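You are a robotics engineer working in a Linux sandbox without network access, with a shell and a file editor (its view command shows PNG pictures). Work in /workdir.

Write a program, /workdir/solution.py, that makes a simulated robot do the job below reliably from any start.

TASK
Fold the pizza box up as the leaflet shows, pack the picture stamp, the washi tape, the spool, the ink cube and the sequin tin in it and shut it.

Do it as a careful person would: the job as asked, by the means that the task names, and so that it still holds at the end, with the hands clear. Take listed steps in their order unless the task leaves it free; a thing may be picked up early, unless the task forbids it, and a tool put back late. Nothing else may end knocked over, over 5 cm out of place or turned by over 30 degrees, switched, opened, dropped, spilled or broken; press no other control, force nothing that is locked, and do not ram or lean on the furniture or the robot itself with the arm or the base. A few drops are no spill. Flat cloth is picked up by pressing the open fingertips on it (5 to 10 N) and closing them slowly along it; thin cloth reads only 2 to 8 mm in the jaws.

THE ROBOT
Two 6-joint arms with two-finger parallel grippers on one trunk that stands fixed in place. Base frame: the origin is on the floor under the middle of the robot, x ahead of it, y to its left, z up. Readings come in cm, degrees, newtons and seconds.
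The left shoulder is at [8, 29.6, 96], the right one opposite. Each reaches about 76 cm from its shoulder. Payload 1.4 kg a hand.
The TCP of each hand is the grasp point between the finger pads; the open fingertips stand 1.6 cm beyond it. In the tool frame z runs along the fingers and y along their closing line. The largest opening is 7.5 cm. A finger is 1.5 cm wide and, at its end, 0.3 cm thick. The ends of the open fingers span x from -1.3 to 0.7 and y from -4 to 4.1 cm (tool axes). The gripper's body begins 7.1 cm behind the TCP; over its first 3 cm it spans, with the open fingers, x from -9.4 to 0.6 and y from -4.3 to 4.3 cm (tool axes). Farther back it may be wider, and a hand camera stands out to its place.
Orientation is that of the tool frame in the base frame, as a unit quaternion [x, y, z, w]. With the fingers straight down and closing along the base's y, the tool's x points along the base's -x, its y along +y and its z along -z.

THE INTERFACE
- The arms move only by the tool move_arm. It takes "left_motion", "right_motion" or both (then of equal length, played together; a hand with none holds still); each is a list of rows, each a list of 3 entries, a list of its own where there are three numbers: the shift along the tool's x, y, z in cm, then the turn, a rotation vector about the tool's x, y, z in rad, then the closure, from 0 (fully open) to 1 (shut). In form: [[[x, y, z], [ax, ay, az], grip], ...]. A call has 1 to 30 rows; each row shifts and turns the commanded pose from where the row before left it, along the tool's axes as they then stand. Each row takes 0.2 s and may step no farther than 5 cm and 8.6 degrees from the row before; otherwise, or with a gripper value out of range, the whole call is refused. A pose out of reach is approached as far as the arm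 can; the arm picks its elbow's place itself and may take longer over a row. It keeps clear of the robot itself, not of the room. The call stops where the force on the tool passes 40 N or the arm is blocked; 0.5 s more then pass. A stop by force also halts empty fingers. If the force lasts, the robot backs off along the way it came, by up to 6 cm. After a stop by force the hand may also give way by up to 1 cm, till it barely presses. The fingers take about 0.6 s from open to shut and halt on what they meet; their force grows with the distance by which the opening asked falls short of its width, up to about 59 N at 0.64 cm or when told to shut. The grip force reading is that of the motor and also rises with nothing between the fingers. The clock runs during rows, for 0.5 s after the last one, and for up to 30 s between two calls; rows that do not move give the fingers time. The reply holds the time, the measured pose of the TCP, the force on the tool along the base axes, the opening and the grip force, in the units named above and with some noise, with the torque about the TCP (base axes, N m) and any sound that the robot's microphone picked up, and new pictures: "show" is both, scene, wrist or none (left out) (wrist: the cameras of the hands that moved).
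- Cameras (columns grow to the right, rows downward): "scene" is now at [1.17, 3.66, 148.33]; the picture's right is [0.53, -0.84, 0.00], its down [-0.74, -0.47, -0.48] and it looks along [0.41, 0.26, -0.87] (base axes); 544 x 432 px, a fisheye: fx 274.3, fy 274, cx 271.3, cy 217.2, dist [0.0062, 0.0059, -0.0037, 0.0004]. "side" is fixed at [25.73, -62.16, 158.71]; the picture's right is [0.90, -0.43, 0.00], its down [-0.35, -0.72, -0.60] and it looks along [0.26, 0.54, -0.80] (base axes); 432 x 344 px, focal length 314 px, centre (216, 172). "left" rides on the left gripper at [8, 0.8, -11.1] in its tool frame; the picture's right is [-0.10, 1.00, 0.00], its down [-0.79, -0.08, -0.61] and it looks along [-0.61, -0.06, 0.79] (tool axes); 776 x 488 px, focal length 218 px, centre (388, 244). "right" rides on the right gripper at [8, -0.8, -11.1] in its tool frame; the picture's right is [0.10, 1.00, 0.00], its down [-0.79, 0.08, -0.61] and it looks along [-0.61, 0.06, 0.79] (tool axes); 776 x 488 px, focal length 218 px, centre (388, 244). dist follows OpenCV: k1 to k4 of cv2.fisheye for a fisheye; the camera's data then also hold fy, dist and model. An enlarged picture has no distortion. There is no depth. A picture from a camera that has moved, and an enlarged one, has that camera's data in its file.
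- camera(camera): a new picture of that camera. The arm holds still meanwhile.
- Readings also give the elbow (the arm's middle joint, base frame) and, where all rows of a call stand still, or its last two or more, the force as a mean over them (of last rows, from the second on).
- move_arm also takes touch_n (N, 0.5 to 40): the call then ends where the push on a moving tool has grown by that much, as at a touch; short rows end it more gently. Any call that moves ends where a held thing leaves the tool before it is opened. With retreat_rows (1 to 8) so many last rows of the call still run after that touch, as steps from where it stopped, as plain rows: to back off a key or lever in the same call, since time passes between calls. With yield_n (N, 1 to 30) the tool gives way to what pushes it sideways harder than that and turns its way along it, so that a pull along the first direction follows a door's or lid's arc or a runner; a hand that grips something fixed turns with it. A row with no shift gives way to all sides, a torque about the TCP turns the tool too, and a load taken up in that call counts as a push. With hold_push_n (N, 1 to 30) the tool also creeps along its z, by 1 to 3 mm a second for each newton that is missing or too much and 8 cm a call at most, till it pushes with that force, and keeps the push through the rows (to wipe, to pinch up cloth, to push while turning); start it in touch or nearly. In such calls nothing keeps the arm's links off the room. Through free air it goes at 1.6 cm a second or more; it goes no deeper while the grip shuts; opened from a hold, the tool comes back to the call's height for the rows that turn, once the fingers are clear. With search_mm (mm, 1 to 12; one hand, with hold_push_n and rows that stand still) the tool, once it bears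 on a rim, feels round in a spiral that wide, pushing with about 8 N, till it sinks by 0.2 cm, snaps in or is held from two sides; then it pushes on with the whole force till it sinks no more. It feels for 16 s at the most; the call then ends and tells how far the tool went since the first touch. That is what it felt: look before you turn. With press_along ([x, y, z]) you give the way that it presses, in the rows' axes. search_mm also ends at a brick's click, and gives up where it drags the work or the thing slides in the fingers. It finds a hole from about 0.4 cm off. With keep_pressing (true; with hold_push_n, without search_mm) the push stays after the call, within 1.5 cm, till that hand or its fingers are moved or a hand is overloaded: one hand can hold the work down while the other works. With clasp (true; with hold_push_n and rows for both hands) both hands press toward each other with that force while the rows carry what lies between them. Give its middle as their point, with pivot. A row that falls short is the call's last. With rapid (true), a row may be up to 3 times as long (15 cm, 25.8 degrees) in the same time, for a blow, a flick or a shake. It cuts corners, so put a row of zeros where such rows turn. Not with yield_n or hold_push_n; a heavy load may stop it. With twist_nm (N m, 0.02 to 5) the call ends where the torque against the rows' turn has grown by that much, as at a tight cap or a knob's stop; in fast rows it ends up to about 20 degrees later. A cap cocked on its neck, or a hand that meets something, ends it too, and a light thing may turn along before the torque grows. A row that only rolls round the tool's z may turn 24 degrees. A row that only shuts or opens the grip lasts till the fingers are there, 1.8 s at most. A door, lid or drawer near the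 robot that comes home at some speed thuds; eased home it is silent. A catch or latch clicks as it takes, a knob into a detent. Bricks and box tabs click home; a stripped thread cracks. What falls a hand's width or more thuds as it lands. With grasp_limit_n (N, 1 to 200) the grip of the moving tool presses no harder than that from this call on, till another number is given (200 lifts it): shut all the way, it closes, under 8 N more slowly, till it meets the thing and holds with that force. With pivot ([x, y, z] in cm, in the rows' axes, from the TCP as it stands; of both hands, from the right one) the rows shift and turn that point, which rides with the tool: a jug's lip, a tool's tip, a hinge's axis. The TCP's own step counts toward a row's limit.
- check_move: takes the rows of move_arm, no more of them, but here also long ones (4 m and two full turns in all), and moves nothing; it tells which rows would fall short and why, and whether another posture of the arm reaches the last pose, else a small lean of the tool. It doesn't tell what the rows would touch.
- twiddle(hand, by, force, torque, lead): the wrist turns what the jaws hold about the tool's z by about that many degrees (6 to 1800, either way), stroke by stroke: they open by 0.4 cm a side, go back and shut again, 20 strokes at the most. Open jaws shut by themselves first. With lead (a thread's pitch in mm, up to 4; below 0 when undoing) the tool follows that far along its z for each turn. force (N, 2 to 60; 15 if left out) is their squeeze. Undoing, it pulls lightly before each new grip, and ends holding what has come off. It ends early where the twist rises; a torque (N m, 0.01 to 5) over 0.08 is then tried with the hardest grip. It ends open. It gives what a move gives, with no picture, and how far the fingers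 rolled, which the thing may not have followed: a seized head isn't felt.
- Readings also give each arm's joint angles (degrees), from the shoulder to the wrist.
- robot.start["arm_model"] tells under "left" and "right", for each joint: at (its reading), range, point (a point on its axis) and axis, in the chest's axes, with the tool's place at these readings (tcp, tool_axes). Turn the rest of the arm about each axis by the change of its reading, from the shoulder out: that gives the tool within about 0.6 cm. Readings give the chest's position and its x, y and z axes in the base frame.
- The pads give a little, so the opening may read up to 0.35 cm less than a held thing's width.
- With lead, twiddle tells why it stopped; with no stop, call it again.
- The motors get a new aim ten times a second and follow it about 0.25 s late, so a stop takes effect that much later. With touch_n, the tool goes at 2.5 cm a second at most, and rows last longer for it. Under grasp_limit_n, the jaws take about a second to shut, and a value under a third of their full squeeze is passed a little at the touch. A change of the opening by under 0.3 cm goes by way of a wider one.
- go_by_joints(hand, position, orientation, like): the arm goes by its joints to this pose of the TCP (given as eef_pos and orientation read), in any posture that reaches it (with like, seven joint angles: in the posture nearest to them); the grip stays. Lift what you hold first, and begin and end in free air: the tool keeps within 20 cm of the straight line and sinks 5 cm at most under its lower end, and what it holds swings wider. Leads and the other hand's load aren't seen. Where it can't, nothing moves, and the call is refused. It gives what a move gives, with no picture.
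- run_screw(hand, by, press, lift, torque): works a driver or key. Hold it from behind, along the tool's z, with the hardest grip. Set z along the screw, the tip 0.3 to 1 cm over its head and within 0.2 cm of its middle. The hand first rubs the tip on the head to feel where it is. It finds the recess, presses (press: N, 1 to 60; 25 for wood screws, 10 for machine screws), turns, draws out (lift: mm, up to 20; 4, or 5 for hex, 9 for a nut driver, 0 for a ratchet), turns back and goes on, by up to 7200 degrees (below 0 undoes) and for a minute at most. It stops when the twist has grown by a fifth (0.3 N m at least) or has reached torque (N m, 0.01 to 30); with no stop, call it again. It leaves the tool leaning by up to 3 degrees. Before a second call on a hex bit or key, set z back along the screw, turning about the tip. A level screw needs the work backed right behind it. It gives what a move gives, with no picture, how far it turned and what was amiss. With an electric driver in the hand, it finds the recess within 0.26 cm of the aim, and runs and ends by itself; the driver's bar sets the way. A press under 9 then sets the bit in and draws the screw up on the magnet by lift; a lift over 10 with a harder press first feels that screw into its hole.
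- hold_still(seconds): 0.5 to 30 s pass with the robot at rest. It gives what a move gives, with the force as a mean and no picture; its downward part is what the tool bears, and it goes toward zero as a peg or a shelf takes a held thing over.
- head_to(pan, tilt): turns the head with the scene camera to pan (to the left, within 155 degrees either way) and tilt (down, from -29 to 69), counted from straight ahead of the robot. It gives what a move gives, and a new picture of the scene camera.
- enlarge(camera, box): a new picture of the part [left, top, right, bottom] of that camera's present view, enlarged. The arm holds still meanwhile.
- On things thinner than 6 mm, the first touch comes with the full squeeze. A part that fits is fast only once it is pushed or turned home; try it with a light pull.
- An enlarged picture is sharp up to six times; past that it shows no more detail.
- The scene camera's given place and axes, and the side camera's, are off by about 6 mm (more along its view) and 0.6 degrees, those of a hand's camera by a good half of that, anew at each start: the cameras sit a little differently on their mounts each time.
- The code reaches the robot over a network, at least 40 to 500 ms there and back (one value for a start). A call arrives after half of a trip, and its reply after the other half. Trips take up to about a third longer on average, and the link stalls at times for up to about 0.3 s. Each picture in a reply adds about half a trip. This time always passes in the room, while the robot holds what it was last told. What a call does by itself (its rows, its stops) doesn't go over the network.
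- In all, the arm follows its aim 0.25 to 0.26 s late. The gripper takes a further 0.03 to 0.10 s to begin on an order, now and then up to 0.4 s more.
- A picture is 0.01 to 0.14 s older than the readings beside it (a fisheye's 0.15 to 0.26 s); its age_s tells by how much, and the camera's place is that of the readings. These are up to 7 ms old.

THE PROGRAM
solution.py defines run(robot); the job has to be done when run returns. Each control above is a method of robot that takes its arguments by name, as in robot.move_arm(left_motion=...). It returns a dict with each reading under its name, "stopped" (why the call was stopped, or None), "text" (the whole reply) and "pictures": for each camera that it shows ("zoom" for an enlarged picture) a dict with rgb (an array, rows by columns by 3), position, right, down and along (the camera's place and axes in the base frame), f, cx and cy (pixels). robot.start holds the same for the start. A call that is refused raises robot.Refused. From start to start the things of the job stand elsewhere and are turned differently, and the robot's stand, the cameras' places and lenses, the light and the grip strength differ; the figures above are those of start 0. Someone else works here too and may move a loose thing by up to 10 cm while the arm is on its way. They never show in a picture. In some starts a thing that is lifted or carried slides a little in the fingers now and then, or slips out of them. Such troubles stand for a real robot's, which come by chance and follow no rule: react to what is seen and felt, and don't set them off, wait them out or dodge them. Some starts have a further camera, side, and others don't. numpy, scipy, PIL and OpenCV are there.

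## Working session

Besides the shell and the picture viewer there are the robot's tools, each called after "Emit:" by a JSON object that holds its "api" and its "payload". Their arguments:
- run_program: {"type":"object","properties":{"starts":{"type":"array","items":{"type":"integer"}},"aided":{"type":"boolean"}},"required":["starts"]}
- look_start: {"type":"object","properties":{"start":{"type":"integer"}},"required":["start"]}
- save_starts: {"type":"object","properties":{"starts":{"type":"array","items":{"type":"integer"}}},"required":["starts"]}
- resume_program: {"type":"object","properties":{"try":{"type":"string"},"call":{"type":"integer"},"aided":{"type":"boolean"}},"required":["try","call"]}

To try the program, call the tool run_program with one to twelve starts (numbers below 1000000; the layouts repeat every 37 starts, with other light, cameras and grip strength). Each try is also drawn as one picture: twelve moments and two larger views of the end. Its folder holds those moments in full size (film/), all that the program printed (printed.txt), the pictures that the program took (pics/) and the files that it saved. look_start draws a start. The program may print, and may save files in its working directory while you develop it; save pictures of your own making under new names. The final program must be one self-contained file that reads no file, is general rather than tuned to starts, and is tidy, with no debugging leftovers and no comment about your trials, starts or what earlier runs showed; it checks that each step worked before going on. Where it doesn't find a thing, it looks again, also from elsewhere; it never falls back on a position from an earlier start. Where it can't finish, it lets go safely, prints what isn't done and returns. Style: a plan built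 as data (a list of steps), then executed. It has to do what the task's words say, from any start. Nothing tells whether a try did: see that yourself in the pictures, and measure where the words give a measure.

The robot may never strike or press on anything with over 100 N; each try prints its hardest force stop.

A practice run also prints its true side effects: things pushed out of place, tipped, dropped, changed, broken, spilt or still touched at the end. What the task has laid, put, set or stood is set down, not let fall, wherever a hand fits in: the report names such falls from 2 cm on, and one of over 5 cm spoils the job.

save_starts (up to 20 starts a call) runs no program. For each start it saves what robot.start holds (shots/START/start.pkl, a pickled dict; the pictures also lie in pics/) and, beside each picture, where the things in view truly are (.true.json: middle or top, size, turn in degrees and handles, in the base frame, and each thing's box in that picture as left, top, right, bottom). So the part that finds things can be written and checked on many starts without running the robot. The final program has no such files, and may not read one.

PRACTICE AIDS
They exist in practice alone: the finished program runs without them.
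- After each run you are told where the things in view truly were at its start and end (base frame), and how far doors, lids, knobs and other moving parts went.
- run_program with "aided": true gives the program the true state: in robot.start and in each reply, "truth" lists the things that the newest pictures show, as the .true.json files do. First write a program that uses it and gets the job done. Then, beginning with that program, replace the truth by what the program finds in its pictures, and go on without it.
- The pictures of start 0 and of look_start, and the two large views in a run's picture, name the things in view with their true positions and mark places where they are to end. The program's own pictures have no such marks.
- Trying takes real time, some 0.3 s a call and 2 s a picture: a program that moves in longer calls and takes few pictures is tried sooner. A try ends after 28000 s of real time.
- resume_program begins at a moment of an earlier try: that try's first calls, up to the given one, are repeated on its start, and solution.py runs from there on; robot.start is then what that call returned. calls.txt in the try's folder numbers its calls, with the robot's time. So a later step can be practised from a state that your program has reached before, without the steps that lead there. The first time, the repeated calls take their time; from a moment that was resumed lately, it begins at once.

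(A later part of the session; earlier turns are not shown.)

```bash
cd /workdir && cat src/a_geom.py src/d_arm.py src/w_main.py
```

```text
import re
from collections import namedtuple
from itertools import product

import cv2
import numpy as np
from scipy.spatial.transform import Rotation

# Geometry. Lengths are in cm, angles in degrees.

X, Y, Z = np.eye(3)
DOWN = np.diag([-1.0, 1.0, -1.0])
TABLE = 74.0
CARD = 0.28
BOARD = np.array([15.0, 27.0])
BOARD_TOP = TABLE + 0.8


def vec(*numbers):
    return np.array(numbers, float)


def sin(angle):
    return np.sin(np.radians(angle))


def cos(angle):
    return np.cos(np.radians(angle))


def wrap(angle):
    return (angle + 180) % 360 - 180


def heading(v):
    return float(np.degrees(np.arctan2(v[1], v[0])))


def toward(angle):
    return vec(cos(angle), sin(angle), 0)


def unit(v):
    return v / (np.linalg.norm(v, axis=-1, keepdims=True) + 1e-12)


def spin(turn):
    """Rotation matrix of a rotation vector given in degrees."""
    return cv2.Rodrigues(np.radians(np.asarray(turn, float)))[0]


def unspin(matrix):
    return np.degrees(Rotation.from_matrix(matrix).as_rotvec())


def project(pic, points):
    d = np.asarray(points, float) - pic["position"]
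    x, y, z = d @ pic["right"], d @ pic["down"], d @ pic["along"]
    if pic.get("model") == "fisheye":
        r = np.hypot(x, y) + 1e-9
        t = np.arctan2(r, z)
        s = t * (1 + sum(k * t ** (2 * i + 2) for i, k in enumerate(pic["dist"]))) / r
        return np.stack([pic["cx"] + pic["f"] * x * s, pic["cy"] + pic["fy"] * y * s], -1)
    z = np.maximum(z, 1e-3)
    return np.stack([pic["cx"] + pic["f"] * x / z, pic["cy"] + pic["f"] * y / z], -1)


def ray(pic, u, v):
    return unit(pic["along"] + (pic["right"] * (u - pic["cx"]) + pic["down"] * (v - pic["cy"])) / pic["f"])


def sample(image, uv):
    uv = np.clip(uv, -1e4, 1e4).astype(np.float32)
    return cv2.remap(image, uv[..., 0], uv[..., 1], cv2.INTER_LINEAR)


def shifted(pic, about, error):
    """The picture with its camera shifted by error[:3] and turned about a point by error[3:]."""
    turn = spin(error[3:])
    out = dict(pic, position=about + error[:3] + turn @ (pic["position"] - about))
    out.update({axis: turn @ pic[axis] for axis in ("right", "down", "along")})
    return out


# The arms. A pose is that of the point midway between the fingertips.

TIP = vec(0, 0, 1.6)
CAMERA = vec(8.5, 0, -13)
WIDEST = 7.5
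JOINTS = [0, 1, 3, 4, 5, 6]
STIFFNESS = vec(250, 280, 300, 20, 17, 12)  # N m per radian


class Trouble(Exception):
    """A step could not be done."""


class Stopped(Exception):
    """A move was stopped, and the attempt has to be broken off."""


def hand_turn(yaw, lean=0.0, lean_to=0.0):
    """Fingers down and the hand's back facing yaw, then leant so that the tips lead toward lean_to."""
    return spin(np.cross(toward(lean_to), Z) * lean) @ spin(Z * yaw) @ DOWN


class Arm:
    """One arm: its kinematics, its last command, and how far it truly lies from its readings."""

    def __init__(self, name, start):
        model = start["arm_model"][name]
        self.name = name
        self.zero, self.range, self.axes = (np.array(model[k])[JOINTS] for k in ("at", "range", "axis"))
        self.pivots = np.array(model["point"])[JOINTS] + start["chest position"]
        self.zero_turn = Rotation.from_matrix(np.array(model["tool_axes"]).T).as_matrix()
        self.zero_tip = np.array(model["tcp"]) + start["chest position"] + self.zero_turn @ TIP
        wrist = self.pivots[5] + self.axes[5] * ((self.pivots[4] - self.pivots[5]) @ self.axes[5])
        self.wrist = (wrist - self.zero_tip) @ self.zero_turn
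        self.links = np.diff(np.vstack([self.pivots[:4], wrist]) @ (toward(self.bearing(wrist)) + 1j * Z))
        self.zero_posture = self.posture(self.zero_tip, self.zero_turn)
        self.signs = np.sign(wrap(self.posture(*self.forward(self.zero + 1)[:2]) - self.zero_posture))
        self.error, self.errors, self.mount = np.zeros(6), [], None
        self.read(start)
        self.command = (self.tip, self.turn, self.width)

    def read(self, reply):
        self.turn = Rotation.from_quat(reply[self.name + "_orientation"]).as_matrix()
        self.tip = reply[self.name + "_eef_pos"] + self.turn @ TIP
        self.width = reply[self.name + "_width"]
        self.squeeze = reply[self.name + "_grasp_force"]
        self.force = np.array(reply[self.name + "_contact_force"])
        self.joints = np.array(reply[self.name + "_joint angles"])[JOINTS]

    def true(self, tip, turn):
        return tip + self.error[:3], spin(self.error[3:]) @ turn

    def as_read(self, tip, turn):
        return tip - self.error[:3], spin(-self.error[3:]) @ turn

    def bearing(self, point):
        return heading(point - self.pivots[0])

    def forward(self, joints):
        turn, shift, pivots, axes = np.eye(3), np.zeros(3), [], []
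        for pivot, axis, change in zip(self.pivots, self.axes, joints - self.zero):
            pivots.append(turn @ pivot + shift)
            axes.append(turn @ axis)
            step = spin(axes[-1] * change)
            turn, shift = step @ turn, step @ (shift - pivots[-1]) + pivots[-1]
        return turn @ self.zero_tip + shift, turn @ self.zero_turn, np.array(pivots), np.array(axes)

    def posture(self, tip, turn):
        """The six angles that the links make at given poses; nan where these are out of reach."""
        wrist = tip + turn @ self.wrist - self.pivots[0]
        out = unit(wrist * (1, 1, 0))
        across, fingers = np.cross(Z, out), turn[..., 2]
        hand = np.angle((fingers * out).sum(-1) + 1j * fingers[..., 2])
        shoulder, upper, fore, last = self.links
        span = (wrist * out).sum(-1) + 1j * wrist[..., 2] - shoulder - abs(last) * np.exp(1j * hand)
        bend = (abs(span) ** 2 - abs(upper) ** 2 - abs(fore) ** 2) / (2 * abs(upper * fore))
        elbow = -np.arccos(np.where(abs(bend) < 1, bend, np.nan))
        rise = np.angle(span / (abs(upper) + abs(fore) * np.exp(1j * np.nan_to_num(elbow))))
        axle = np.cross(fingers, across)
        roll = np.arctan2((axle * turn[..., 1]).sum(-1), (axle * turn[..., 0]).sum(-1))
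        return np.degrees(np.stack([np.arctan2(out[..., 1], out[..., 0]), rise, elbow, hand - rise - elbow,
                                    np.arcsin((fingers * across).sum(-1).clip(-1, 1)), roll], -1))

    def solve(self, tip, turn):
        """Joint angles for poses, and their least distance from a limit (below 0: out of reach)."""
        middle = self.range.mean(1)
        joints = middle + wrap(self.zero + self.signs * (self.posture(tip, turn) - self.zero_posture) - middle)
        margin = (self.range[:, 1] - middle - abs(joints - middle) - (0, 0, 27, 0, 0, 0)).min(-1)
        from_trunk = np.minimum((tip + turn @ self.wrist)[..., 0] - 23, (tip + turn @ CAMERA)[..., 0] - 19)
        return joints, np.nan_to_num(np.minimum(margin, 8 * from_trunk), nan=-60.0)

    def raised(self, pose, height):
        """The pose lifted to at least this height, leant outward as far as the wrist needs for that."""
        tip = pose[0] + Z * max(0, height - pose[0][2])
        turns = [spin(np.cross(toward(self.bearing(tip)), Z) * lean) @ pose[1] for lean in range(0, 50, 7)]
        return tip, next((turn for turn in turns if self.solve(*self.as_read(tip, turn))[1] > 1), pose[1]), pose[2]

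    def pointing(self, point, aside=0.0):
        """A pose from which the hand's camera has a clear view of a point on the table."""
        bearing = self.bearing(point)
        turns = [hand_turn(bearing + aside, lean, bearing) for lean in range(0, 61, 10)]
        poses = [(point - distance * turn[:, 2] + 4 * Z, turn, WIDEST) for distance in range(8, 45, 6) for turn in turns]
        return max(poses, key=lambda pose: min(4, self.solve(*pose[:2])[1]))

    def pressing(self, pose, force, point=None):
        """The pose to command so that the soft arm rests at the given one, pushing at a point."""
        tip, turn, width = pose
        joints, margin = self.solve(tip, turn)
        _, _, pivots, axes = self.forward(joints if margin > -20 else self.joints)
        give = np.cross(axes, (tip if point is None else point) - pivots) @ force / 100 / STIFFNESS
        return tip + give @ np.cross(axes, tip - pivots), spin(np.degrees(give @ axes)) @ turn, width

    def view(self, pic):
        return dict(pic, position=pic["position"] + self.turn @ self.mount)


def find_mount(arm, pics):
    """How far the hand's camera sits from its given place, from where the open fingertips stay dark in all pictures."""
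    pic = pics[-1]
    grey = np.max([cv2.GaussianBlur(one["rgb"].max(2), (0, 0), 1.2) for one in pics], 0)
    scale = pic["f"] / 14.6
    corners = [arm.tip + arm.turn @ vec(0.55, y, -0.05) for y in (-3.92, 3.92)]
    rays = []
    for corner in corners:
        u, v = project(pic, corner)
        left, top = max(0, int(u - 1.2 * scale)), max(0, int(v - 1.2 * scale))
        patch = grey[top:int(v + 1.6 * scale), left:int(u + 1.2 * scale)]
        dark = patch < (np.percentile(patch, 3) + np.percentile(patch, 65)) / 2
        _, labels, stats, _ = cv2.connectedComponentsWithStats(
            cv2.morphologyEx(dark.astype(np.uint8), cv2.MORPH_OPEN, np.ones((5, 5))))
        if len(stats) < 2:
            return None
        rows, columns = np.nonzero(labels == 1 + stats[1:, 4].argmax())
        rays.append(ray(pic, left + columns[rows < rows.min() + 0.08 * scale].mean(), top + rows.min() - 1))
    depths = np.linalg.lstsq(np.c_[-rays[0], rays[1]], corners[1] - corners[0], rcond=None)[0]
    eyes = [corner - depth * r for corner, depth, r in zip(corners, depths, rays)]
    mount = arm.turn.T @ (np.mean(eyes, 0) - pic["position"])
    return mount if np.linalg.norm(eyes[0] - eyes[1]) < 0.2 and np.linalg.norm(mount) < 1.5 else None


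class Body:
    """The robot's moves, in true poses."""

    def __init__(self, robot):
        self.robot = robot
        self.left, self.right = self.arms = [Arm(name, robot.start) for name in ("left", "right")]
        self.reply = robot.start
        self.clicks = self.stops = 0

    def note(self, reply):
        self.reply = reply
        self.clicks += str(reply.get("heard")).count("click")
        for arm in self.arms:
            arm.read(reply)

    def move_both(self, paths, pace=3.0, swing=8.0, **options):
        """Moves arms through their lists of (tip, turn, opening), pace cm and swing degrees to a row."""
        rows, passed = {arm: [] for arm in paths}, {arm: [] for arm in paths}
        for poses in zip(*paths.values()):
            goals = {arm: (*arm.as_read(tip, turn), width) for arm, (tip, turn, width) in zip(paths, poses)}
            legs = {arm: (goal[0] - arm.command[0], unspin(arm.command[1].T @ goal[1])) for arm, goal in goals.items()}
            count = int(max(max(np.linalg.norm(s) / pace, np.linalg.norm(t) / swing) for s, t in legs.values())) + 1
            for arm, (shift, turning) in legs.items():
                tip, turn, width = arm.command
                step = spin(turning / count)
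                for opening in np.linspace(width, goals[arm][2], count + 1)[1:]:
                    rows[arm].append([(turn.T @ shift / count + TIP - step @ TIP).tolist(),
                                      np.radians(turning / count).tolist(),
                                      float(np.clip(1 - opening / WIDEST, 0, 1))])
                    tip, turn = tip + shift / count, turn @ step
                    passed[arm].append((*arm.true(tip, turn), opening))
                arm.command = goals[arm]
        for first in range(0, max(map(len, rows.values())), 30):
            self.note(self.robot.move_arm(
                **{arm.name + "_motion": rows[arm][first:first + 30] for arm in rows}, **options))
            if self.reply["stopped"] or "out of reach" in self.reply["text"]:
                for arm in rows:
                    arm.command = (arm.tip, arm.turn, arm.command[2])
                slipped = re.search(r"row (\d+).*held thing", self.reply["stopped"] or "")
                if slipped:
                    rest = {arm: poses[min(first + int(slipped[1]), len(poses) - 1):] for arm, poses in passed.items()}
                    for arm in rows:
                        arm.command = (arm.tip, arm.turn, rest[arm][0][2])
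                    return self.move_both(rest, **options)
                self.stops += 1
                return False
        return True

    def move(self, arm, *poses, **options):
        return self.move_both({arm: poses}, **options)

    def wait(self, seconds):
        self.note(self.robot.hold_still(seconds=seconds))

    def hold_down(self, arm, force):
        """Has an arm press straight down from where it is, and go on so until it is moved."""
        tip, turn, width = arm.command
        self.move(arm, *[(*arm.true(tip, turn), width)] * 10, hold_push_n=force, press_along=(-turn[2]).tolist(),
                  keep_pressing=True)
        arm.command = (arm.tip, arm.turn, width)

    def bear_down(self, arm, poses, force):
        """Presses at one pose after the other, until the push is felt."""
        for pose in poses:
            if not self.move(arm, arm.pressing(pose, force), pace=0.4) or arm.force[2] > -0.9 * force[2]:
                break

    def travel(self, arm, pose, height=TABLE + 9):
        """Goes up to a safe height, over by the joints' own way, and down to the pose."""
        here = (*arm.true(*arm.command[:2]), arm.command[2])
        rise, drop = arm.raised(here, height), arm.raised(pose, height)
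        (first, ok), (last, _) = (arm.solve(*arm.as_read(*end[:2])) for end in (rise, drop))
        first = first if ok > -5 else arm.joints
        way = []
        for share in np.linspace(0, 1, int(np.nan_to_num(np.abs(last - first).max()) / 24) + 2)[1:-1]:
            way.append(arm.raised((*arm.true(*arm.forward(first + share * (last - first))[:2]), pose[2]), height))
        arrived = self.move(arm, rise, *way, drop, pose, pace=4.5)
        if np.linalg.norm(arm.tip - arm.command[0]) > 0.6 or np.linalg.norm(unspin(arm.turn.T @ arm.command[1])) > 2:
            arm.command = (arm.tip, arm.turn, arm.command[2])
            arrived = self.move(arm, pose)
        return arrived


# The job.

FINGERTIPS = [300, 165, 476, 275]
PARKED = {name: (vec(32, 42 * s, 97), hand_turn(20 * s, 20, 20 * s), WIDEST) for name, s in (("left", 1), ("right", -1))}


class Job:
    """What is known of the table, the box and the goods, and the work on them."""

    def __init__(self, robot):
        self.robot, self.body = robot, Body(robot)
        self.box = self.room = self.resting = None
        self.drift, self.spans = (2, 2, 4), {}
        self.parked = set()
        self.goods = {}

    def overview(self, pan=0):
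        self.let_go()
        return self.robot.head_to(pan=pan, tilt=62)["pictures"]["scene"]

    def close_up(self, point):
        scene = self.overview()
        u, v = np.clip(project(scene, point), 85, np.array(scene["rgb"].shape[1::-1]) - 85).astype(int).tolist()
        return self.robot.enlarge(camera="scene", box=[u - 80, v - 80, u + 80, v + 80])["pictures"]["zoom"]

    def picture(self, arm):
        return shifted(arm.view(self.robot.camera(camera=arm.name)["pictures"][arm.name]), arm.tip, arm.error)

    def in_box(self, point):
        return abs(self.box.local(point)[:2]).max() < 8

    def ground(self, point):
        return TABLE + CARD if self.in_box(point) else BOARD_TOP if self.room.off_board(point) < 0.3 else TABLE

    def survey(self):
        """Finds the blank and the table's edges from above, and then lets each hand find its own errors."""
        found = next(filter(None, (find_layout(self.overview(pan)) for pan in (0, -20, 20))), None)
        if not found:
            raise Trouble("the flat box or the goods board is not to be seen")
        self.box, self.room = found
        for arm in sorted(self.body.arms, key=lambda arm: np.linalg.norm(arm.pivots[0] - self.box.point(0, 4))):
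            self.park(self.other(arm))
            pics = []
            for aside in (20, 0, -20, 45, -45):
                self.go(arm, arm.pointing(self.box.point(0, 4), aside))
                pics.append(self.robot.enlarge(camera=arm.name, box=FINGERTIPS)["pictures"]["zoom"])
                arm.mount = find_mount(arm, pics) if len(pics) > 2 else None
                if arm.mount is not None:
                    break
            else:
                raise Trouble(f"the {arm.name} camera does not show the fingertips")
            self.look(arm)

    def expect(self, changes, shift=1.0, swivel=2.5):
        """Notes what a move should have done. The next look seeks each crease between its old and its new angle."""
        for name, angle in changes.items():
            low, high = self.spans.get(name, (self.box[name] - 20, self.box[name] + 25))
            self.spans[name] = (min(low, angle - 20), max(high, angle + 25))
        self.box = self.box.but(changes)
        self.drift = np.maximum(self.drift, (shift, shift, swivel))

    def glance(self, arm):
        """Fits the box to a new picture of a hand's camera: the box, the hand's error and how well they match."""
        pic = arm.view(self.robot.camera(camera=arm.name)["pictures"][arm.name])
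        loose = {**dict(zip(("x", "y", "yaw"), self.drift)), **{name: 15 if name in self.spans else 1.5 for name in CREASES}}
        if arm.errors:
            error, doubt = (arm.error + np.median(arm.errors[-20:], 0)) / 2, (0.2, 0.2, 0.2, 0.7, 0.7, 0.35)
        else:
            error, doubt = arm.error, (0.7, 0.7, 0.6, 3, 3, 2)
        fit = Fit(Sight(pic, self.box, self.room), self.box, arm.tip, error, doubt, loose)
        found = fit.solve(self.spans)
        if found[2].get("all", 0) < 0.65:
            fit.roam(5, 15)
            found = max(found, fit.solve(self.spans), key=lambda option: option[2].get("all", 0) + 0.05 * (option is found))
        return found

    def look(self, arm, stay=False):
        """Measures the box with a hand's camera; from farther off and from other sides if it does not show well."""
        back = None
        for aside in (None, 0, 45, -45):
            if aside is not None:
                back = back or (*arm.true(*arm.command[:2]), arm.command[2])
                self.park(self.other(arm))
                self.go(arm, (*arm.pointing(self.box.point(0, 2), aside)[:2], back[2]))
            box, error, match = self.glance(arm)
            if match.get("all", 0) > 0.55:
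                break
            if stay:
                return False
        else:
            raise Trouble("the box does not look as it should")
        self.box, arm.error = box, error
        arm.errors.append(error)
        self.drift = (0.2, 0.2, 0.4)
        self.spans = {name: span for name, span in self.spans.items() if match.get(name, 0) < 0.5}
        if back:
            self.go(arm, back)
        return True

    def in_room(self, pose):
        """Where a pose given for a box at the origin lies now."""
        spins, tips = spread(place_of(self.box)[None], pose[0][None])
        return tips[0, 0], spins[0] @ pose[1], pose[2]

    def other(self, arm):
        return self.body.arms[arm is self.body.left]

    def go(self, arm, pose):
        """Brings an arm to a pose, over everything that stands on the table."""
        self.unsteady(arm)
        self.parked.discard(arm)
        height = max(TABLE + 7, self.box.carry(MARK_AT, MARK_PANEL)[:, 2].max() + 2 if self.box else 0)
        tip, turn = arm.true(arm.tip, arm.turn)
        if np.linalg.norm((pose[0] - tip)[:2]) < 4 and np.linalg.norm(unspin(turn.T @ pose[1])) < 8:
            height = pose[0][2]
        if not (self.body.travel(arm, pose, height) or self.body.travel(arm, pose, height)):
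            raise Trouble(f"the {arm.name} arm could not get to its place")

    def park(self, arm):
        if arm not in self.parked:
            self.go(arm, PARKED[arm.name])
            self.parked.add(arm)

    def steady(self, arm, rest):
        """Has an arm press the box to the table, or keep out of the way if there is no rest for it."""
        if rest is None:
            self.park(arm)
        elif not self.resting or self.resting[:2] != (arm, rest.key):
            worker = self.other(arm)
            if hand_gap([self.in_room(pose) for pose in rest.poses], (worker.tip, worker.turn, 0)) < 8:
                self.park(worker)
            self.go(arm, self.in_room(rest.poses[0]))
            self.look(arm)
            tip, turn, width = self.in_room(rest.poses[1])
            if rest.key[0] == "press":
                self.body.move(arm, (tip + 0.7 * Z, turn, width), (tip + 0.15 * Z, turn, width), pace=1.5)
                self.body.hold_down(arm, 12)
            else:
                self.body.move(arm, self.in_room(rest.poses[0]), (tip, turn, width), *[(tip, turn, 0)] * 4, pace=1.5,
                               grasp_limit_n=200)
            self.resting = (arm, rest.key, (tip, turn, width))

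    def unsteady(self, arm, height=4.3):
        """Takes an arm off the box, if it steadies it."""
        if self.resting and self.resting[0] is arm:
            _, key, (tip, turn, width) = self.resting
            self.resting = None
            if key[0] == "press":
                self.body.move(arm, (tip + 0.7 * Z, turn, width), pace=1)
            else:
                self.body.move(arm, *[(tip, turn, width)] * 3, (tip + height * Z, turn, width), pace=1)

    def let_go(self):
        for arm in self.body.arms:
            self.park(arm)

    def shift_box(self, arm, way, goal):
        self.park(self.other(arm))
        self.go(arm, self.in_room(way.poses[0]))
        self.look(arm)
        move, start = self.body.move, place_of(self.box)
        over, on = map(self.in_room, way.poses)
        if way.key[0] == "press":
            step = (goal - start) * (1, 1, 0)
            goal = start + step
            pushed = [arm.pressing((on[0] + share * (step + 1.6 * unit(step)), *on[1:]), -Z * 11)
                      for share in (0, 0, 0.25, 0.5, 0.75, 1, 1)]
            move(arm, over, (on[0] + 0.5 * Z, *on[1:]))
            move(arm, *pushed, (on[0] + step + 0.5 * Z, *on[1:]), pace=1.0)
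            self.box = placed(self.box, goal)
        else:
            move(arm, over, on, (*on[:2], 0), grasp_limit_n=200)
            path = []
            for share in np.linspace(0, 1, 7):
                self.box = placed(self.box, start + share * wrap(goal - start))
                path.append((*self.in_room(way.poses[1])[:2], 0))
            move(arm, *path, pace=1.5, swing=5)
            move(arm, *[self.in_room(way.poses[1])] * 2)
        move(arm, self.in_room(way.poses[0]))
        self.expect({}, 1.5, 4)

    def ready(self, tasks, later):
        """One of the tasks with an arm, a way and a rest for it, after moving the box if none can be reached."""
        arms = self.body.arms
        for moves_left in range(4, -1, -1):
            origin, here = placed(self.box, (0, 0, 0)), place_of(self.box)
            wanted, needed = [task.ways(origin) for task in tasks], tasks[0].next_ways(origin)
            choices = ((task, self.room.choose(arms, ways, here, self.resting)) for task, ways in zip(tasks, wanted))
            choice = next(((task, *choice) for task, choice in choices if choice), None)
            if choice and (not needed or self.room.choose(arms, needed, here)):
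                return choice
            coming = [task.ways(origin) for task in later]
            found = moves_left and (self.room.better_place(arms, self.box, wanted, needed, coming)
                                    or needed and not choice
                                    and self.room.better_place(arms, self.box, wanted, None, coming))
            if found:
                self.shift_box(*found)
            elif choice:
                return choice
            else:
                break
        raise Trouble(f"the {tasks[0].name} cannot be reached")

    def work(self, tasks, later):
        """Does the tasks of one step in whichever order suits, looking after every attempt."""
        tasks = list(tasks)
        while tasks:
            task, arm, way, rest = self.ready(tasks, later)
            tasks.remove(task)
            task.approach(self, arm, way, rest)
            for _ in range(task.attempts):
                if task.done(self):
                    break
                before = arm, way.key, rest and rest.key
                _, arm, way, rest = self.ready([task], tasks or later)
                if (arm, way.key, rest and rest.key) != before or self.far_from(arm, way) or rest and not self.resting:
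                    task.approach(self, arm, way, rest)
                stops = self.body.stops
                task.attempt(self, arm, way.key)
                if self.body.stops > stops:
                    self.unsteady(self.other(arm))
                task.check(self, arm, way)
            if not task.done(self):
                raise Trouble(f"the {task.name} did not come right in {task.attempts} attempts")

    def far_from(self, arm, way):
        return np.linalg.norm(self.in_room(way.poses[0])[0] - arm.tip) > 4


def make_plan():
    """The steps in the leaflet's order: what each is called, and its tasks."""
    return [
        ("stand the sides up", [Fold(f"{hand} side", 5.13, 62, 140) for hand in ("right", "left")]),
        ("crease the sides", [PressSide(f"{hand} side") for hand in ("right", "left")]),
        ("turn the ears in", [TurnEar(f"{hand} {end} ear", *angles)
                              for end, *angles in (("back", 85, 163), ("front", 82, 157)) for hand in ("right", "left")]),
        ("raise the front wall", [RaiseFront()]),
        ("roll the inner wall into its slots", [RollIn()]),
        ("stand the wings and the flap up", [Fold("right wing", 4.28, 87, 163, (-2, 0, 2)),
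                                             Fold("left wing", 4.28, 87, 163, (-2, 0, 2)),
                                             Fold("flap", 4.18, 47, 90, (-3, 0, 3), 3)]),
        ("pack the goods", [Pack(good) for good in GOODS]),
        ("raise the back wall", [LiftLid()]),
        ("shut the lid", [ShutLid()]),
        ("press the tabs home", [PressRidge()]),
    ]


def run(robot):
    job, plan = Job(robot), make_plan()
    finished = 0
    try:
        job.survey()
        for task in (task for _, tasks in plan for task in tasks):
            task.prepare(job)
        for title, tasks in plan:
            job.work(tasks, [task for _, later in plan[finished + 1:finished + 2] for task in later])
            finished += 1
            print("done:", title)
    except (Trouble, robot.Refused) as trouble:
        print(f"stopped, as {trouble}; not done:", ", ".join(title for title, _ in plan[finished:]))
    job.let_go()
```

```bash
cd /workdir && cat src/f_fold.py; cat t7.py t8.py
```

```text
# The tasks of folding.

PAUSE = 5  # rows in a second


def springs_back(angle):
    """Where a crease comes to rest after it was held at this angle."""
    return max(0.0, 0.6 * (angle - 10))


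class Task:
    """Tells the ways to do it, makes one attempt, and tells whether it is done."""

    attempts = 4

    def prepare(self, job):
        """Finds what the task has to know besides the box."""

    def next_ways(self, box):
        """Ways of which one should be within reach too before this task is begun."""

    def approach(self, job, arm, way, rest):
        job.steady(job.other(arm), rest)
        job.go(arm, job.in_room(way.poses[0]))
        job.look(arm)

    def check(self, job, arm, way):
        ways = self.ways(placed(job.box, (0, 0, 0)))
        job.go(arm, job.in_room(next((again for again in ways if again.key == way.key), way).poses[0]))
        job.look(arm)


class Fold(Task):
    """Bends a panel up until it rests at least at the given angle.

    The inner finger holds the card down beside the crease while the outer one lifts the panel's edge,
    a little more in each attempt, and at last lays it over so that it springs back upright.
    """

    attempts = 18
    PRESS = 23

    def __init__(self, name, depth, least, over, stations=(-4, -2, 0, 2, 4), held=9):
        self.name, self.depth, self.least, self.over, self.stations = name, depth, least, over, stations
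        self.held, self.lifted_from, self.ease, self.extra = held, None, 0, 0

    def angle(self, box):
        return box[self.name]

    def done(self, job):
        return self.angle(job.box) >= self.least

    def edge(self, box):
        """How far out and up the panel's edge lies."""
        return self.depth * cos(self.angle(box)), self.depth * sin(self.angle(box))

    def hover(self, box, pinch):
        x, z = self.edge(box)
        return pinch.outer(x + 0.7, max(z + 2, 4))

    def ways(self, box):
        def poses(pinch):
            first = [pinch.outer(self.depth + 0.6, 0, -8)] if self.angle(box) < 12 else []
            middle = [pinch.inner(-2, 0), pinch.inner(-2, 0, 30, 6)] if self.angle(box) < 48 else []
            last = [] if self.over is None else [pinch.inner(-4.5, 0), pinch.inner(-5, 0, 24, 3)]
            return [self.hover(box, pinch), *first, *middle, *last]
        return pinch_ways(box, self.name, self.stations, poses, (self.name,))

    def attempt(self, job, arm, key):
        self.body, self.arm, self.pinch = job.body, arm, Pinch(job.box, self.name, *key)
        angle = self.angle(job.box)
        self.body.move(arm, self.hover(job.box, self.pinch))
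        flat = angle < 5 or self.lifted_from is not None and angle < min(12, self.lifted_from + 2)
        self.lifted_from, self.extra = None if flat else angle, 0
        try:
            inset, roll, reached = self.bite() if flat else self.lift(*self.edge(job.box))
            self.move(self.press(inset, roll, (arm.width + WIDEST) / 2, 15, WIDEST),
                      self.press(inset, 0.75 * roll, WIDEST, 12), self.press(inset, 0.5 * roll, WIDEST, 6),
                      self.pinch.inner(-inset, 1))
            job.expect(self.outcome(max(angle, springs_back(reached))))
            self.ease = max(0, self.ease - 1)
        except Stopped:
            self.ease = min(6, self.ease + 3)
            self.body.move(arm, (*arm.true(arm.tip + Z, arm.turn), WIDEST))
            job.expect(self.outcome(angle + 5))

    def outcome(self, angle):
        return {self.name: angle}

    def move(self, *poses, **options):
        if not self.body.move(self.arm, *poses, **options):
            raise Stopped

    def press(self, inset, roll, width, force=PRESS, squeeze_to=None):
        """The pose that presses the inner finger on the card, inset from the crease."""
        tip, turn, _ = self.pinch.inner(-inset, 0, roll, width)
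        force *= 1 + (self.extra - self.ease) / self.PRESS
        return self.arm.pressing((tip, turn, width if squeeze_to is None else squeeze_to), -Z * force,
                                 self.pinch.crease - self.pinch.out * inset)

    def trim(self, force, rolling=False):
        """Corrects the push by what is felt. A bent arm presses harder as the hand rolls, so it needs less."""
        force -= self.ease + rolling * np.interp(self.arm.joints[2], (100, 125), (0, 5))
        self.extra = np.clip(self.extra + 0.8 * (force - self.arm.force[2]), -9, 16)

    def bite(self):
        """Butts the outer finger against the edge of the flat panel, squeezes and rolls."""
        arm, pinch, move, depth = self.arm, self.pinch, self.move, self.depth

        def finger():
            return pinch.place(arm.true(arm.tip, arm.turn)[0])[0] + WIDEST / 2 * cos(8)

        aim, low = depth - 1.1, -CARD - 0.05
        move(pinch.outer(depth + 0.6, 1, -8))
        move(*(pinch.outer(depth + 0.6, low + z, -8) for z in (0.6, 0.35, 0.15, 0)), pinch.outer(aim, low, -8), pace=0.7)
        for _ in range(2):
            if finger() > depth - 0.15:
                aim -= finger() - depth + 0.5
                move(pinch.outer(aim, low - 0.05, -8))
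        inset, tight = WIDEST - 0.1 - finger(), depth - 0.5
        move(self.press(inset, -3, WIDEST, 27), swing=2)
        move(*[self.press(inset, -3, WIDEST, 27, tight)] * 4, grasp_limit_n=18)
        inset -= (WIDEST - arm.width) / 2
        self.trim(27, True)
        width = arm.width
        for rolls in ((-1, 1, 3, 9), (17,), (25,) * PAUSE):
            move(*[self.press(inset, roll, width - 0.02 * roll, 27, tight) for roll in rolls], swing=2)
            self.trim(24)
        return inset, 25, 33

    def lift(self, x, z):
        """Takes the raised edge at (x, z) on the outer finger and rolls it up, or over once it will slide."""
        arm, pinch, move = self.arm, self.pinch, self.move
        inset = min(self.depth + 0.5, WIDEST - 0.55 - x)

        def steep(roll):
            return np.degrees(np.arcsin(min(1, (z + inset * sin(roll)) / self.depth)))

        def rolled(roll):
            width = self.depth * cos(steep(roll)) + inset * cos(roll)
            return self.press(inset, roll, width, squeeze_to=min(6.05, width - 0.55))

        down = [pinch.inner(-inset, 1), pinch.inner(-inset, 0.3), self.press(inset, 0, WIDEST, 12),
                self.press(inset, 0, WIDEST)]
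        if steep(0) > 48:
            move(*down, self.press(inset, 12, WIDEST), swing=3, grasp_limit_n=14)
            self.trim(self.PRESS)
            return self.lay_over(inset, 20)
        move(*down, *[self.press(inset, 0, 7, squeeze_to=6.4)] * 3, grasp_limit_n=11)
        self.trim(self.PRESS, True)
        if arm.squeeze > 4:
            inset += arm.width - 7
        roll = next((roll for roll in (22, 26) if steep(roll) > 56), 30)
        slides = steep(roll) > 53
        for rolls in ((3, 8), (14,), (20,)):
            move(*map(rolled, rolls), swing=2.5)
            self.trim(self.PRESS + 1)
        move(*[rolled(roll)] * (1 if slides else 3 * PAUSE), swing=2.5)
        if slides:
            return self.lay_over(inset, min(20, roll + steep(roll) - 66))
        return inset, roll, roll + steep(roll)

    def lay_over(self, inset, roll):
        """Closes the jaws so that the outer finger lays the panel over, and holds it there while the crease sets."""
        arm, move = self.arm, self.move
        opening = min(arm.command[2], 6.9)
        move(self.press(inset, roll, arm.width, squeeze_to=opening), swing=5)
        reached = min(self.over, 111 + np.degrees(np.arcsin(min(1, inset * cos(24) / self.depth))))
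        radius, lead = min(2.6, 0.55 * inset), 0.8
        width = max(1.3, inset + radius * cos(reached) - 0.3)
        last = min(24, np.degrees(np.arctan2(radius * sin(reached), width)))
        count = int(max(0, opening - width) / 0.5) + 2
        closing = np.linspace((roll, opening), (24, min(width, opening)), count)[1:]
        for part in np.array_split(closing, min(3, count - 1)):
            self.trim(self.PRESS)
            move(*[self.press(inset + lead, r, w + 0.4, squeeze_to=w) for r, w in part], swing=3, grasp_limit_n=14)
        self.trim(self.PRESS)
        move(*[self.press(inset + lead, last, width + 0.4, squeeze_to=min(width, opening))] * self.held * PAUSE, swing=3)
        if reached == self.over:
            self.held = min(20, 2 * self.held + 2)
        return inset, last, reached


ON_LID = [(x, y) for x in (-4, 0, 4) for y in (18, 27)]
ON_FRONT = [(x, -15.8) for x in (-4, 0, 4)]
ON_CORNERS = [(x, -18) for x in (-5.8, 5.8)]


class PressSide(Task):
    """Presses a raised side far over by its edge, so that it springs back to upright and no farther."""

    attempts = 4

    def __init__(self, name):
        self.name, self.force = name, 20

    def done(self, job):
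        return job.box[self.name] >= 86

    @staticmethod
    def on_arc(pinch, angle, radius=4.2):
        return pinch.outer(radius * cos(angle) + CARD / 2, radius * sin(angle), pinch.roll, 3.5)

    def ways(self, box):
        def poses(pinch):
            return [pinch.outer(3, 8, pinch.roll), *(self.on_arc(pinch, angle) for angle in (55, 150))]
        ways = pinch_ways(box, self.name, (-3, 0, 3), poses, (self.name,), rolls=(0, 18))
        swept = [{self.name: angle} for angle in range(60, 170, 20)]
        return steadied(ways, presses(box, ON_LID + ON_FRONT, changes=swept))

    def attempt(self, job, arm, key):
        body, pinch, start = job.body, Pinch(job.box, self.name, *key), job.box[self.name] - 18
        beside = self.on_arc(pinch, start)
        body.move(arm, (beside[0] + 3 * Z, *beside[1:]), beside, grasp_limit_n=200)
        body.move(arm, *(self.on_arc(pinch, angle) for angle in np.linspace(start, 125, 7)), pace=0.8)
        body.bear_down(arm, [self.on_arc(pinch, angle) for angle in range(142, 166, 3)], -self.force * (Z + 0.35 * pinch.out))
        body.wait(10)
        body.move(arm, *(self.on_arc(pinch, angle) for angle in np.linspace(150, 72, 7)), pace=0.8)
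        job.expect({self.name: 88, **{ear: job.box[ear] for ear in CREASES if PANELS[ear][0] == self.name}})
        self.force += 2


class TurnEar(Task):
    """Holds an ear from above and twists it in past the square, while the other hand steadies the box.

    An ear that is in already is held near its end, so that the finger leaves room to twist it farther.
    """

    attempts = 5

    def __init__(self, name, least, over):
        self.name, self.least, self.over = name, least, over
        self.side, self.at, self.out, _ = PANELS[name]

    def done(self, job):
        return job.box[self.name] > self.least

    def sweep(self, box):
        return box[self.name], self.over if box[self.name] > 66 else 138

    def grip(self, box, flip, angle, rise=0.0, width=0.0):
        turned = box.but({self.name: angle, self.side: 90})
        radius, z = (4.7, 3.0) if box[self.name] > 66 else (4.3 if flip else 2.6, 2.4)
        x, y = np.sign(self.at[0]) * (8.15 + z + rise), self.at[1] + self.out[1] * radius
        yaw = heading(turned.way(*self.out, self.name)) + 180 * flip
        return turned.point(x, y, CARD / 2, self.name), hand_turn(yaw), width

    def ways(self, box):
        angles = np.linspace(*self.sweep(box), 5)
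        ways = [Way(flip, [self.grip(box, flip, angles[0], 5, 4), *(self.grip(box, flip, a) for a in angles)], 2 * flip)
                for flip in (0, 1)]
        swept = [{self.name: angle} for angle in angles]
        return steadied(ways, presses(box, ON_LID + ON_FRONT, changes=swept) + presses(box, ON_CORNERS, 2, (34, 43), swept))

    def attempt(self, job, arm, flip):
        box, move = job.box, job.body.move
        start, over = self.sweep(box)
        rest = springs_back(over)
        move(arm, *(self.grip(box, flip, start, *how) for how in ((5, 4), (0, 4), (0, 0))), grasp_limit_n=200)
        angles = [*np.arange(start, over, 8), *[over] * 4 * PAUSE, *np.linspace(over, rest, 9)]
        move(arm, *(self.grip(box, flip, angle) for angle in angles), swing=8.4)
        move(arm, *(self.grip(box, flip, rest, *how) for how in ((0, 0), (0, 2.5), (5, 2.5))))
        job.expect({self.name: rest})


FRONT_PARTS = ("front", "top", "inner")


class LiftEdge(Fold):
    """Bends the inner wall up a little, at the two creases of the wall's top."""

    def __init__(self):
        super().__init__("inner", 4.93, 6, None, (-2, 0, 2))

    def angle(self, box):
        return box["top"] + box["inner"]

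    def outcome(self, angle):
        return {"top": angle / 4, "inner": angle / 4}


class RaiseFront(Task):
    """Lifts the edge of the inner wall, slips a finger under it and swings the whole front up against the ears."""

    name = "front wall"
    attempts = 15

    def __init__(self):
        self.lift, self.lifts_due = LiftEdge(), 2

    def done(self, job):
        return job.box["front"] > 38

    @staticmethod
    def on_arc(pinch, angle, radius):
        roll = np.interp(angle, (0, 30, 65, 92), (-40, -14, -8, pinch.roll))
        return pinch.outer(radius * cos(angle), radius * sin(angle) - CARD, roll, 3.5)

    def next_ways(self, box):
        def poses(pinch):
            x, z = pinch.place(box.point(0, -19.35, 0, "inner"))
            return [pinch.outer(x + 1, z + 4, -30),
                    *(self.on_arc(pinch, angle, radius) for angle, radius in ((0, 11.7), (65, 9.4), (95, 9.4)))]
        ways = pinch_ways(box, "front", (-4, 0, 4), poses, FRONT_PARTS, rolls=(-8, -28))
        return steadied(ways, presses(box, ON_LID))

    def ways(self, box):
        return self.lift.ways(box) if self.lifts_due else self.next_ways(box)

    def attempt(self, job, arm, key):
        if self.lifts_due:
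            self.lift.attempt(job, arm, key)
        else:
            self.swing(job, arm, key)

    def check(self, job, arm, way):
        super().check(job, arm, way)
        self.lifts_due = (self.lifts_due - 1) % 3 if job.box.point(0, -19.35, 0, "inner")[2] < TABLE + 1.3 else 0

    def swing(self, job, arm, key):
        box, move, pinch = job.box, job.body.move, Pinch(job.box, "front", *key)
        x, z = pinch.place(box.point(0, -19.35, 0, "inner"))
        low = max(-CARD + 0.05, z - 2.2)
        move(arm, *(pinch.outer(*at, -40, 3.5) for at in ((x + 1, z + 2), (x + 1, low), (x - 1.3, low))), pace=0.7)
        first, radius = heading((x - 1.3, low + CARD)), np.hypot(x, z) - 1.4
        angles = [*np.linspace(first, 97, 24)[1:], *[97] * 6 * PAUSE, *np.linspace(97, 50, 8)]
        move(arm, *(self.on_arc(pinch, angle, radius) for angle in angles))
        move(arm, self.on_arc(pinch, 42, 11), self.on_arc(pinch, 52, 14))
        job.expect({"front": 45, "top": box["top"], "inner": box["inner"]})


class RollIn(Task):
    """Rolls the inner wall down over the ears, and presses its tabs into their slots without letting it go.

    For that the fingers pinch the double wall near one end, and the hand tips back till its body bears on the ridge.
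    """

    name = "inner wall"
    attempts = 6
    TIPPED = -23

    def __init__(self):
        self.stayed = 0

    def done(self, job):
        return job.body.clicks > 0 or self.stayed > 2

    @staticmethod
    def fold(box):
        return box["top"] + box["inner"]

    def ways(self, box):
        def poses(pinch):
            x, z = pinch.place(box.point(0, -17.8, 0, "inner"))
            return [pinch.middle(0, 13), pinch.inner(x + 1.3, z + 2, -20, 5), pinch.inner(-4, 6, -20, 5),
                    pinch.inner(-1, 1, 0, 1)]
        ways = pinch_ways(box, "front", (-5.6, 5.6), poses, NAMES, (0, 7, 14))
        return steadied([way for way in ways if way.key[0] * way.key[1] < 0], presses(box, ON_LID))

    def attempt(self, job, arm, key):
        box, body, pinch = job.box, job.body, Pinch(job.box, "front", *key)
        if self.fold(box) > 160:
            rolled = body.move(arm, pinch.middle(-0.4, 7, 0, 3), pinch.middle(-0.4, 0.3, 0, 3), pace=1)
        else:
            rolled = self.roll(body, arm, box, pinch)
        if rolled:
            body.move(arm, *[self.astride(box, key, key[2])] * PAUSE, grasp_limit_n=12)
            job.park(job.other(arm))
            self.draw_near(job, arm, key)
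            self.seat(body, arm, job.box, key)
        else:
            body.move(arm, pinch.middle(0, 11, -20))
        job.expect(LOCKED, 1.5, 4)
        if not body.clicks:
            job.expect({"front": 52, "top": 35, "inner": 70})

    def check(self, job, arm, way):
        super().check(job, arm, way)
        self.stayed += self.fold(job.box) > 165

    def roll(self, body, arm, box, pinch):
        """Leads the inner wall round with one finger, and clasps it against the front wall with the other."""
        def on_wall(front, fold, radius, gap=0.0):
            bent = box.but({"front": front, "top": 0.35 * fold, "inner": 0.65 * fold})
            return pinch.place(bent.point(0, -14.44 - radius, -gap, "inner"))

        def pushing(front, fold, radius=3.4, gap=0.0):
            x, z = on_wall(front, fold, radius, gap)
            return pinch.inner(x + 0.3, z, -20, 5.6)

        def raising(front, fold, gap=0.0):
            x, z = on_wall(front, fold, 3.4, gap)
            span = vec(*pinch.place(box.but({"front": front}).point(0, -12.8, -gap, "front"))) - (x, z)
            return pinch.inner(x, z, heading(span), np.linalg.norm(span))

        def clasping(fold):
            x, z = on_wall(88, fold, 3.6)
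            roll = np.interp(fold, (125, 155), (-20, 0))
            return pinch.inner(x, z, roll, (np.interp(fold, (130, 155), (1.0, 0.4)) - x) / cos(roll))

        front, fold = box["front"], self.fold(box)
        if fold < 60:
            body.move(arm, pushing(front, fold, 7, 1), pushing(front, fold, gap=1), pace=1.5, grasp_limit_n=200)
            body.move(arm, *(pushing(*stage) for stage in np.linspace((front, fold), (92, fold + 10), 6)), pace=0.6)
            stages = [pushing(np.interp(f, (45, 80), (92, 84)), f) for f in np.linspace(fold + 10, 132, 10)]
        else:
            body.move(arm, raising(front, fold, 2), raising(front, fold, 0.7), pace=1.5, grasp_limit_n=200)
            stages = [raising(*stage) for stage in (*np.linspace((front, fold - 5), (90, fold - 5), 6), (90, 125))]
        return (body.move(arm, *stages, pace=0.4)
                and body.move(arm, *map(clasping, (140, 150)), pinch.middle(-1.2, 0.3, 0, 3.0), pace=0.4)
                and all(body.move(arm, *[pinch.middle(CARD / 2 - width / 2, 0.25, 0, width)] * 3)
                        for width in (2.5, 2.0, 1.6, 1.2)))

    @staticmethod
    def astride(box, key, pitch, z=0.5, width=0.0):
        return Pinch(box, "front", *key[:2], pitch, 0).middle(-0.35, z, 0, width)

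    def draw_near(self, job, arm, key):
        """Draws the box by the pinched wall to where the hand can tip back."""
        origin, pitches = placed(job.box, (0, 0, 0)), np.linspace(key[2], -14, 7)
        poses = [self.astride(origin, key, pitch) for pitch in (*pitches[:-1], self.TIPPED - 1)]
        places = job.room.drawing(arm, job.box, poses)
        job.body.move(arm, *(self.astride(placed(job.box, place), key, pitch) for place, pitch in zip(places, pitches)),
                      pace=1, swing=3)
        job.box = placed(job.box, places[-1])

    def seat(self, body, arm, box, key):
        """Bears down on the ridge. The pinch has to be light, or it would hold the inner wall up."""
        def tipped(z, width=0.0):
            return self.astride(box, key, self.TIPPED, z, width)

        for squeeze in (7, 9, 6):
            body.move(arm, *[self.astride(box, key, -14, width=1.35)] * 3)
            body.move(arm, *[self.astride(box, key, -14)] * 2 * PAUSE, tipped(0.9), swing=3, grasp_limit_n=squeeze)
            for z in np.arange(0.4, -1.6, -0.3):
                if not body.move(arm, *[tipped(z)] * 2) or body.clicks or arm.force[2] > 32:
                    break
            if body.clicks:
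                body.move(arm, *[tipped(z + 0.1, 2.2)] * PAUSE)
                break
        body.move(arm, *[self.astride(box, key, -10, width=2.4)] * 3, self.astride(box, key, 0, 8, 3),
                  pace=1.5, swing=4, grasp_limit_n=200)


LOCKED = {name: 90.0 for name in ("front", "top", "inner", "left side", "right side", "left front ear",
                                  "right front ear")}


from dev import *
import sys
for s in sys.argv[1:]:
    D=pickle.load(open(f'runs/091_start{s}/data.pkl','rb'));d=D[-1]
    st=pickle.load(open(f'shots/{s}/start.pkl','rb'));arms=[Arm(a,st) for a in('left','right')]
    for a in arms: a.error=d['both'][a.name]
    box=Box(d['box']);room=Room(0,0,0);vars(room).update(d['room']);o=placed(box,(0,0,0));here=place_of(box)
    t=TurnEar('left front ear',82,157);W=t.ways(o)
    print(s,here.round(),round(box['left front ear']),room.near,room.far,room.board,[(w.key,len(w.rests)) for w in W],[a.error.round(1) for a in arms])
    moves=np.array(list(product(range(-22,23,2),range(-36,37,3),range(-110,111,10))),float)
    for lim in (1.5,-50):
        P=here+moves[room.box_room(o,here+moves)>lim]
        res={}
        for m,arm,way,rest in room.options(arms,W,P):
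            k=(arm.name,way.key)
            if m.max()>res.get(k,(-99,))[0]: res[k]=(m.max().round(1),P[m.argmax()].round(),rest.key[1:])
        print('  ',lim,res)
        print('   alone',{(a.name,w.key):room.reach(a,w.poses,P).max().round(1) for a in arms for w in W})
from dev import *
st=pickle.load(open('shots/2/start.pkl','rb'));arms=[Arm(a,st) for a in('left','right')]
print(arms[0].wrist.round(1),np.abs(arms[0].links).round(1))
rows=[]
for f in sorted(glob.glob('runs/*/log.pkl')):
    try: L=pickle.load(open(f,'rb'))
    except Exception: continue
    for i,x in enumerate(L):
        r=x[0] if isinstance(x,tuple) else x
        if not isinstance(r,dict) or 'left_eef_pos' not in r: continue
        if np.linalg.norm(np.subtract(r['left_eef_pos'],r['right_eef_pos']))>40: continue
        B=[]
        for a in arms:
            a.read(r);P=a.forward(a.joints)[2]
            B.append(np.vstack([a.tip+HAND_BALLS[:,:3]@a.turn.T,[P[3]+s*(P[2]-P[3]) for s in(0,.33,.66,1)]]))
        rad=np.r_[HAND_BALLS[:,3],5,5,5,5]
        G=np.linalg.norm(B[0][:,None]-B[1],axis=-1)-rad[:,None]-rad
        H=G.copy();H[:5,:5]=99
        rows.append(('other arm' in r['text'],round(G[:5,:5].min(),1),divmod(int(G[:5,:5].argmin()),5),round(H.min(),1),divmod(int(H.argmin()),9),f[5:-8],i))
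seen=set()
for r in [r for r in rows if r[0]]+sorted([r for r in rows if not r[0]],key=lambda r:r[1])[:150]+sorted([r for r in rows if not r[0]],key=lambda r:r[3])[:100]:
    if (r[0],r[5]) not in seen: seen.add((r[0],r[5]));print(*r)
```

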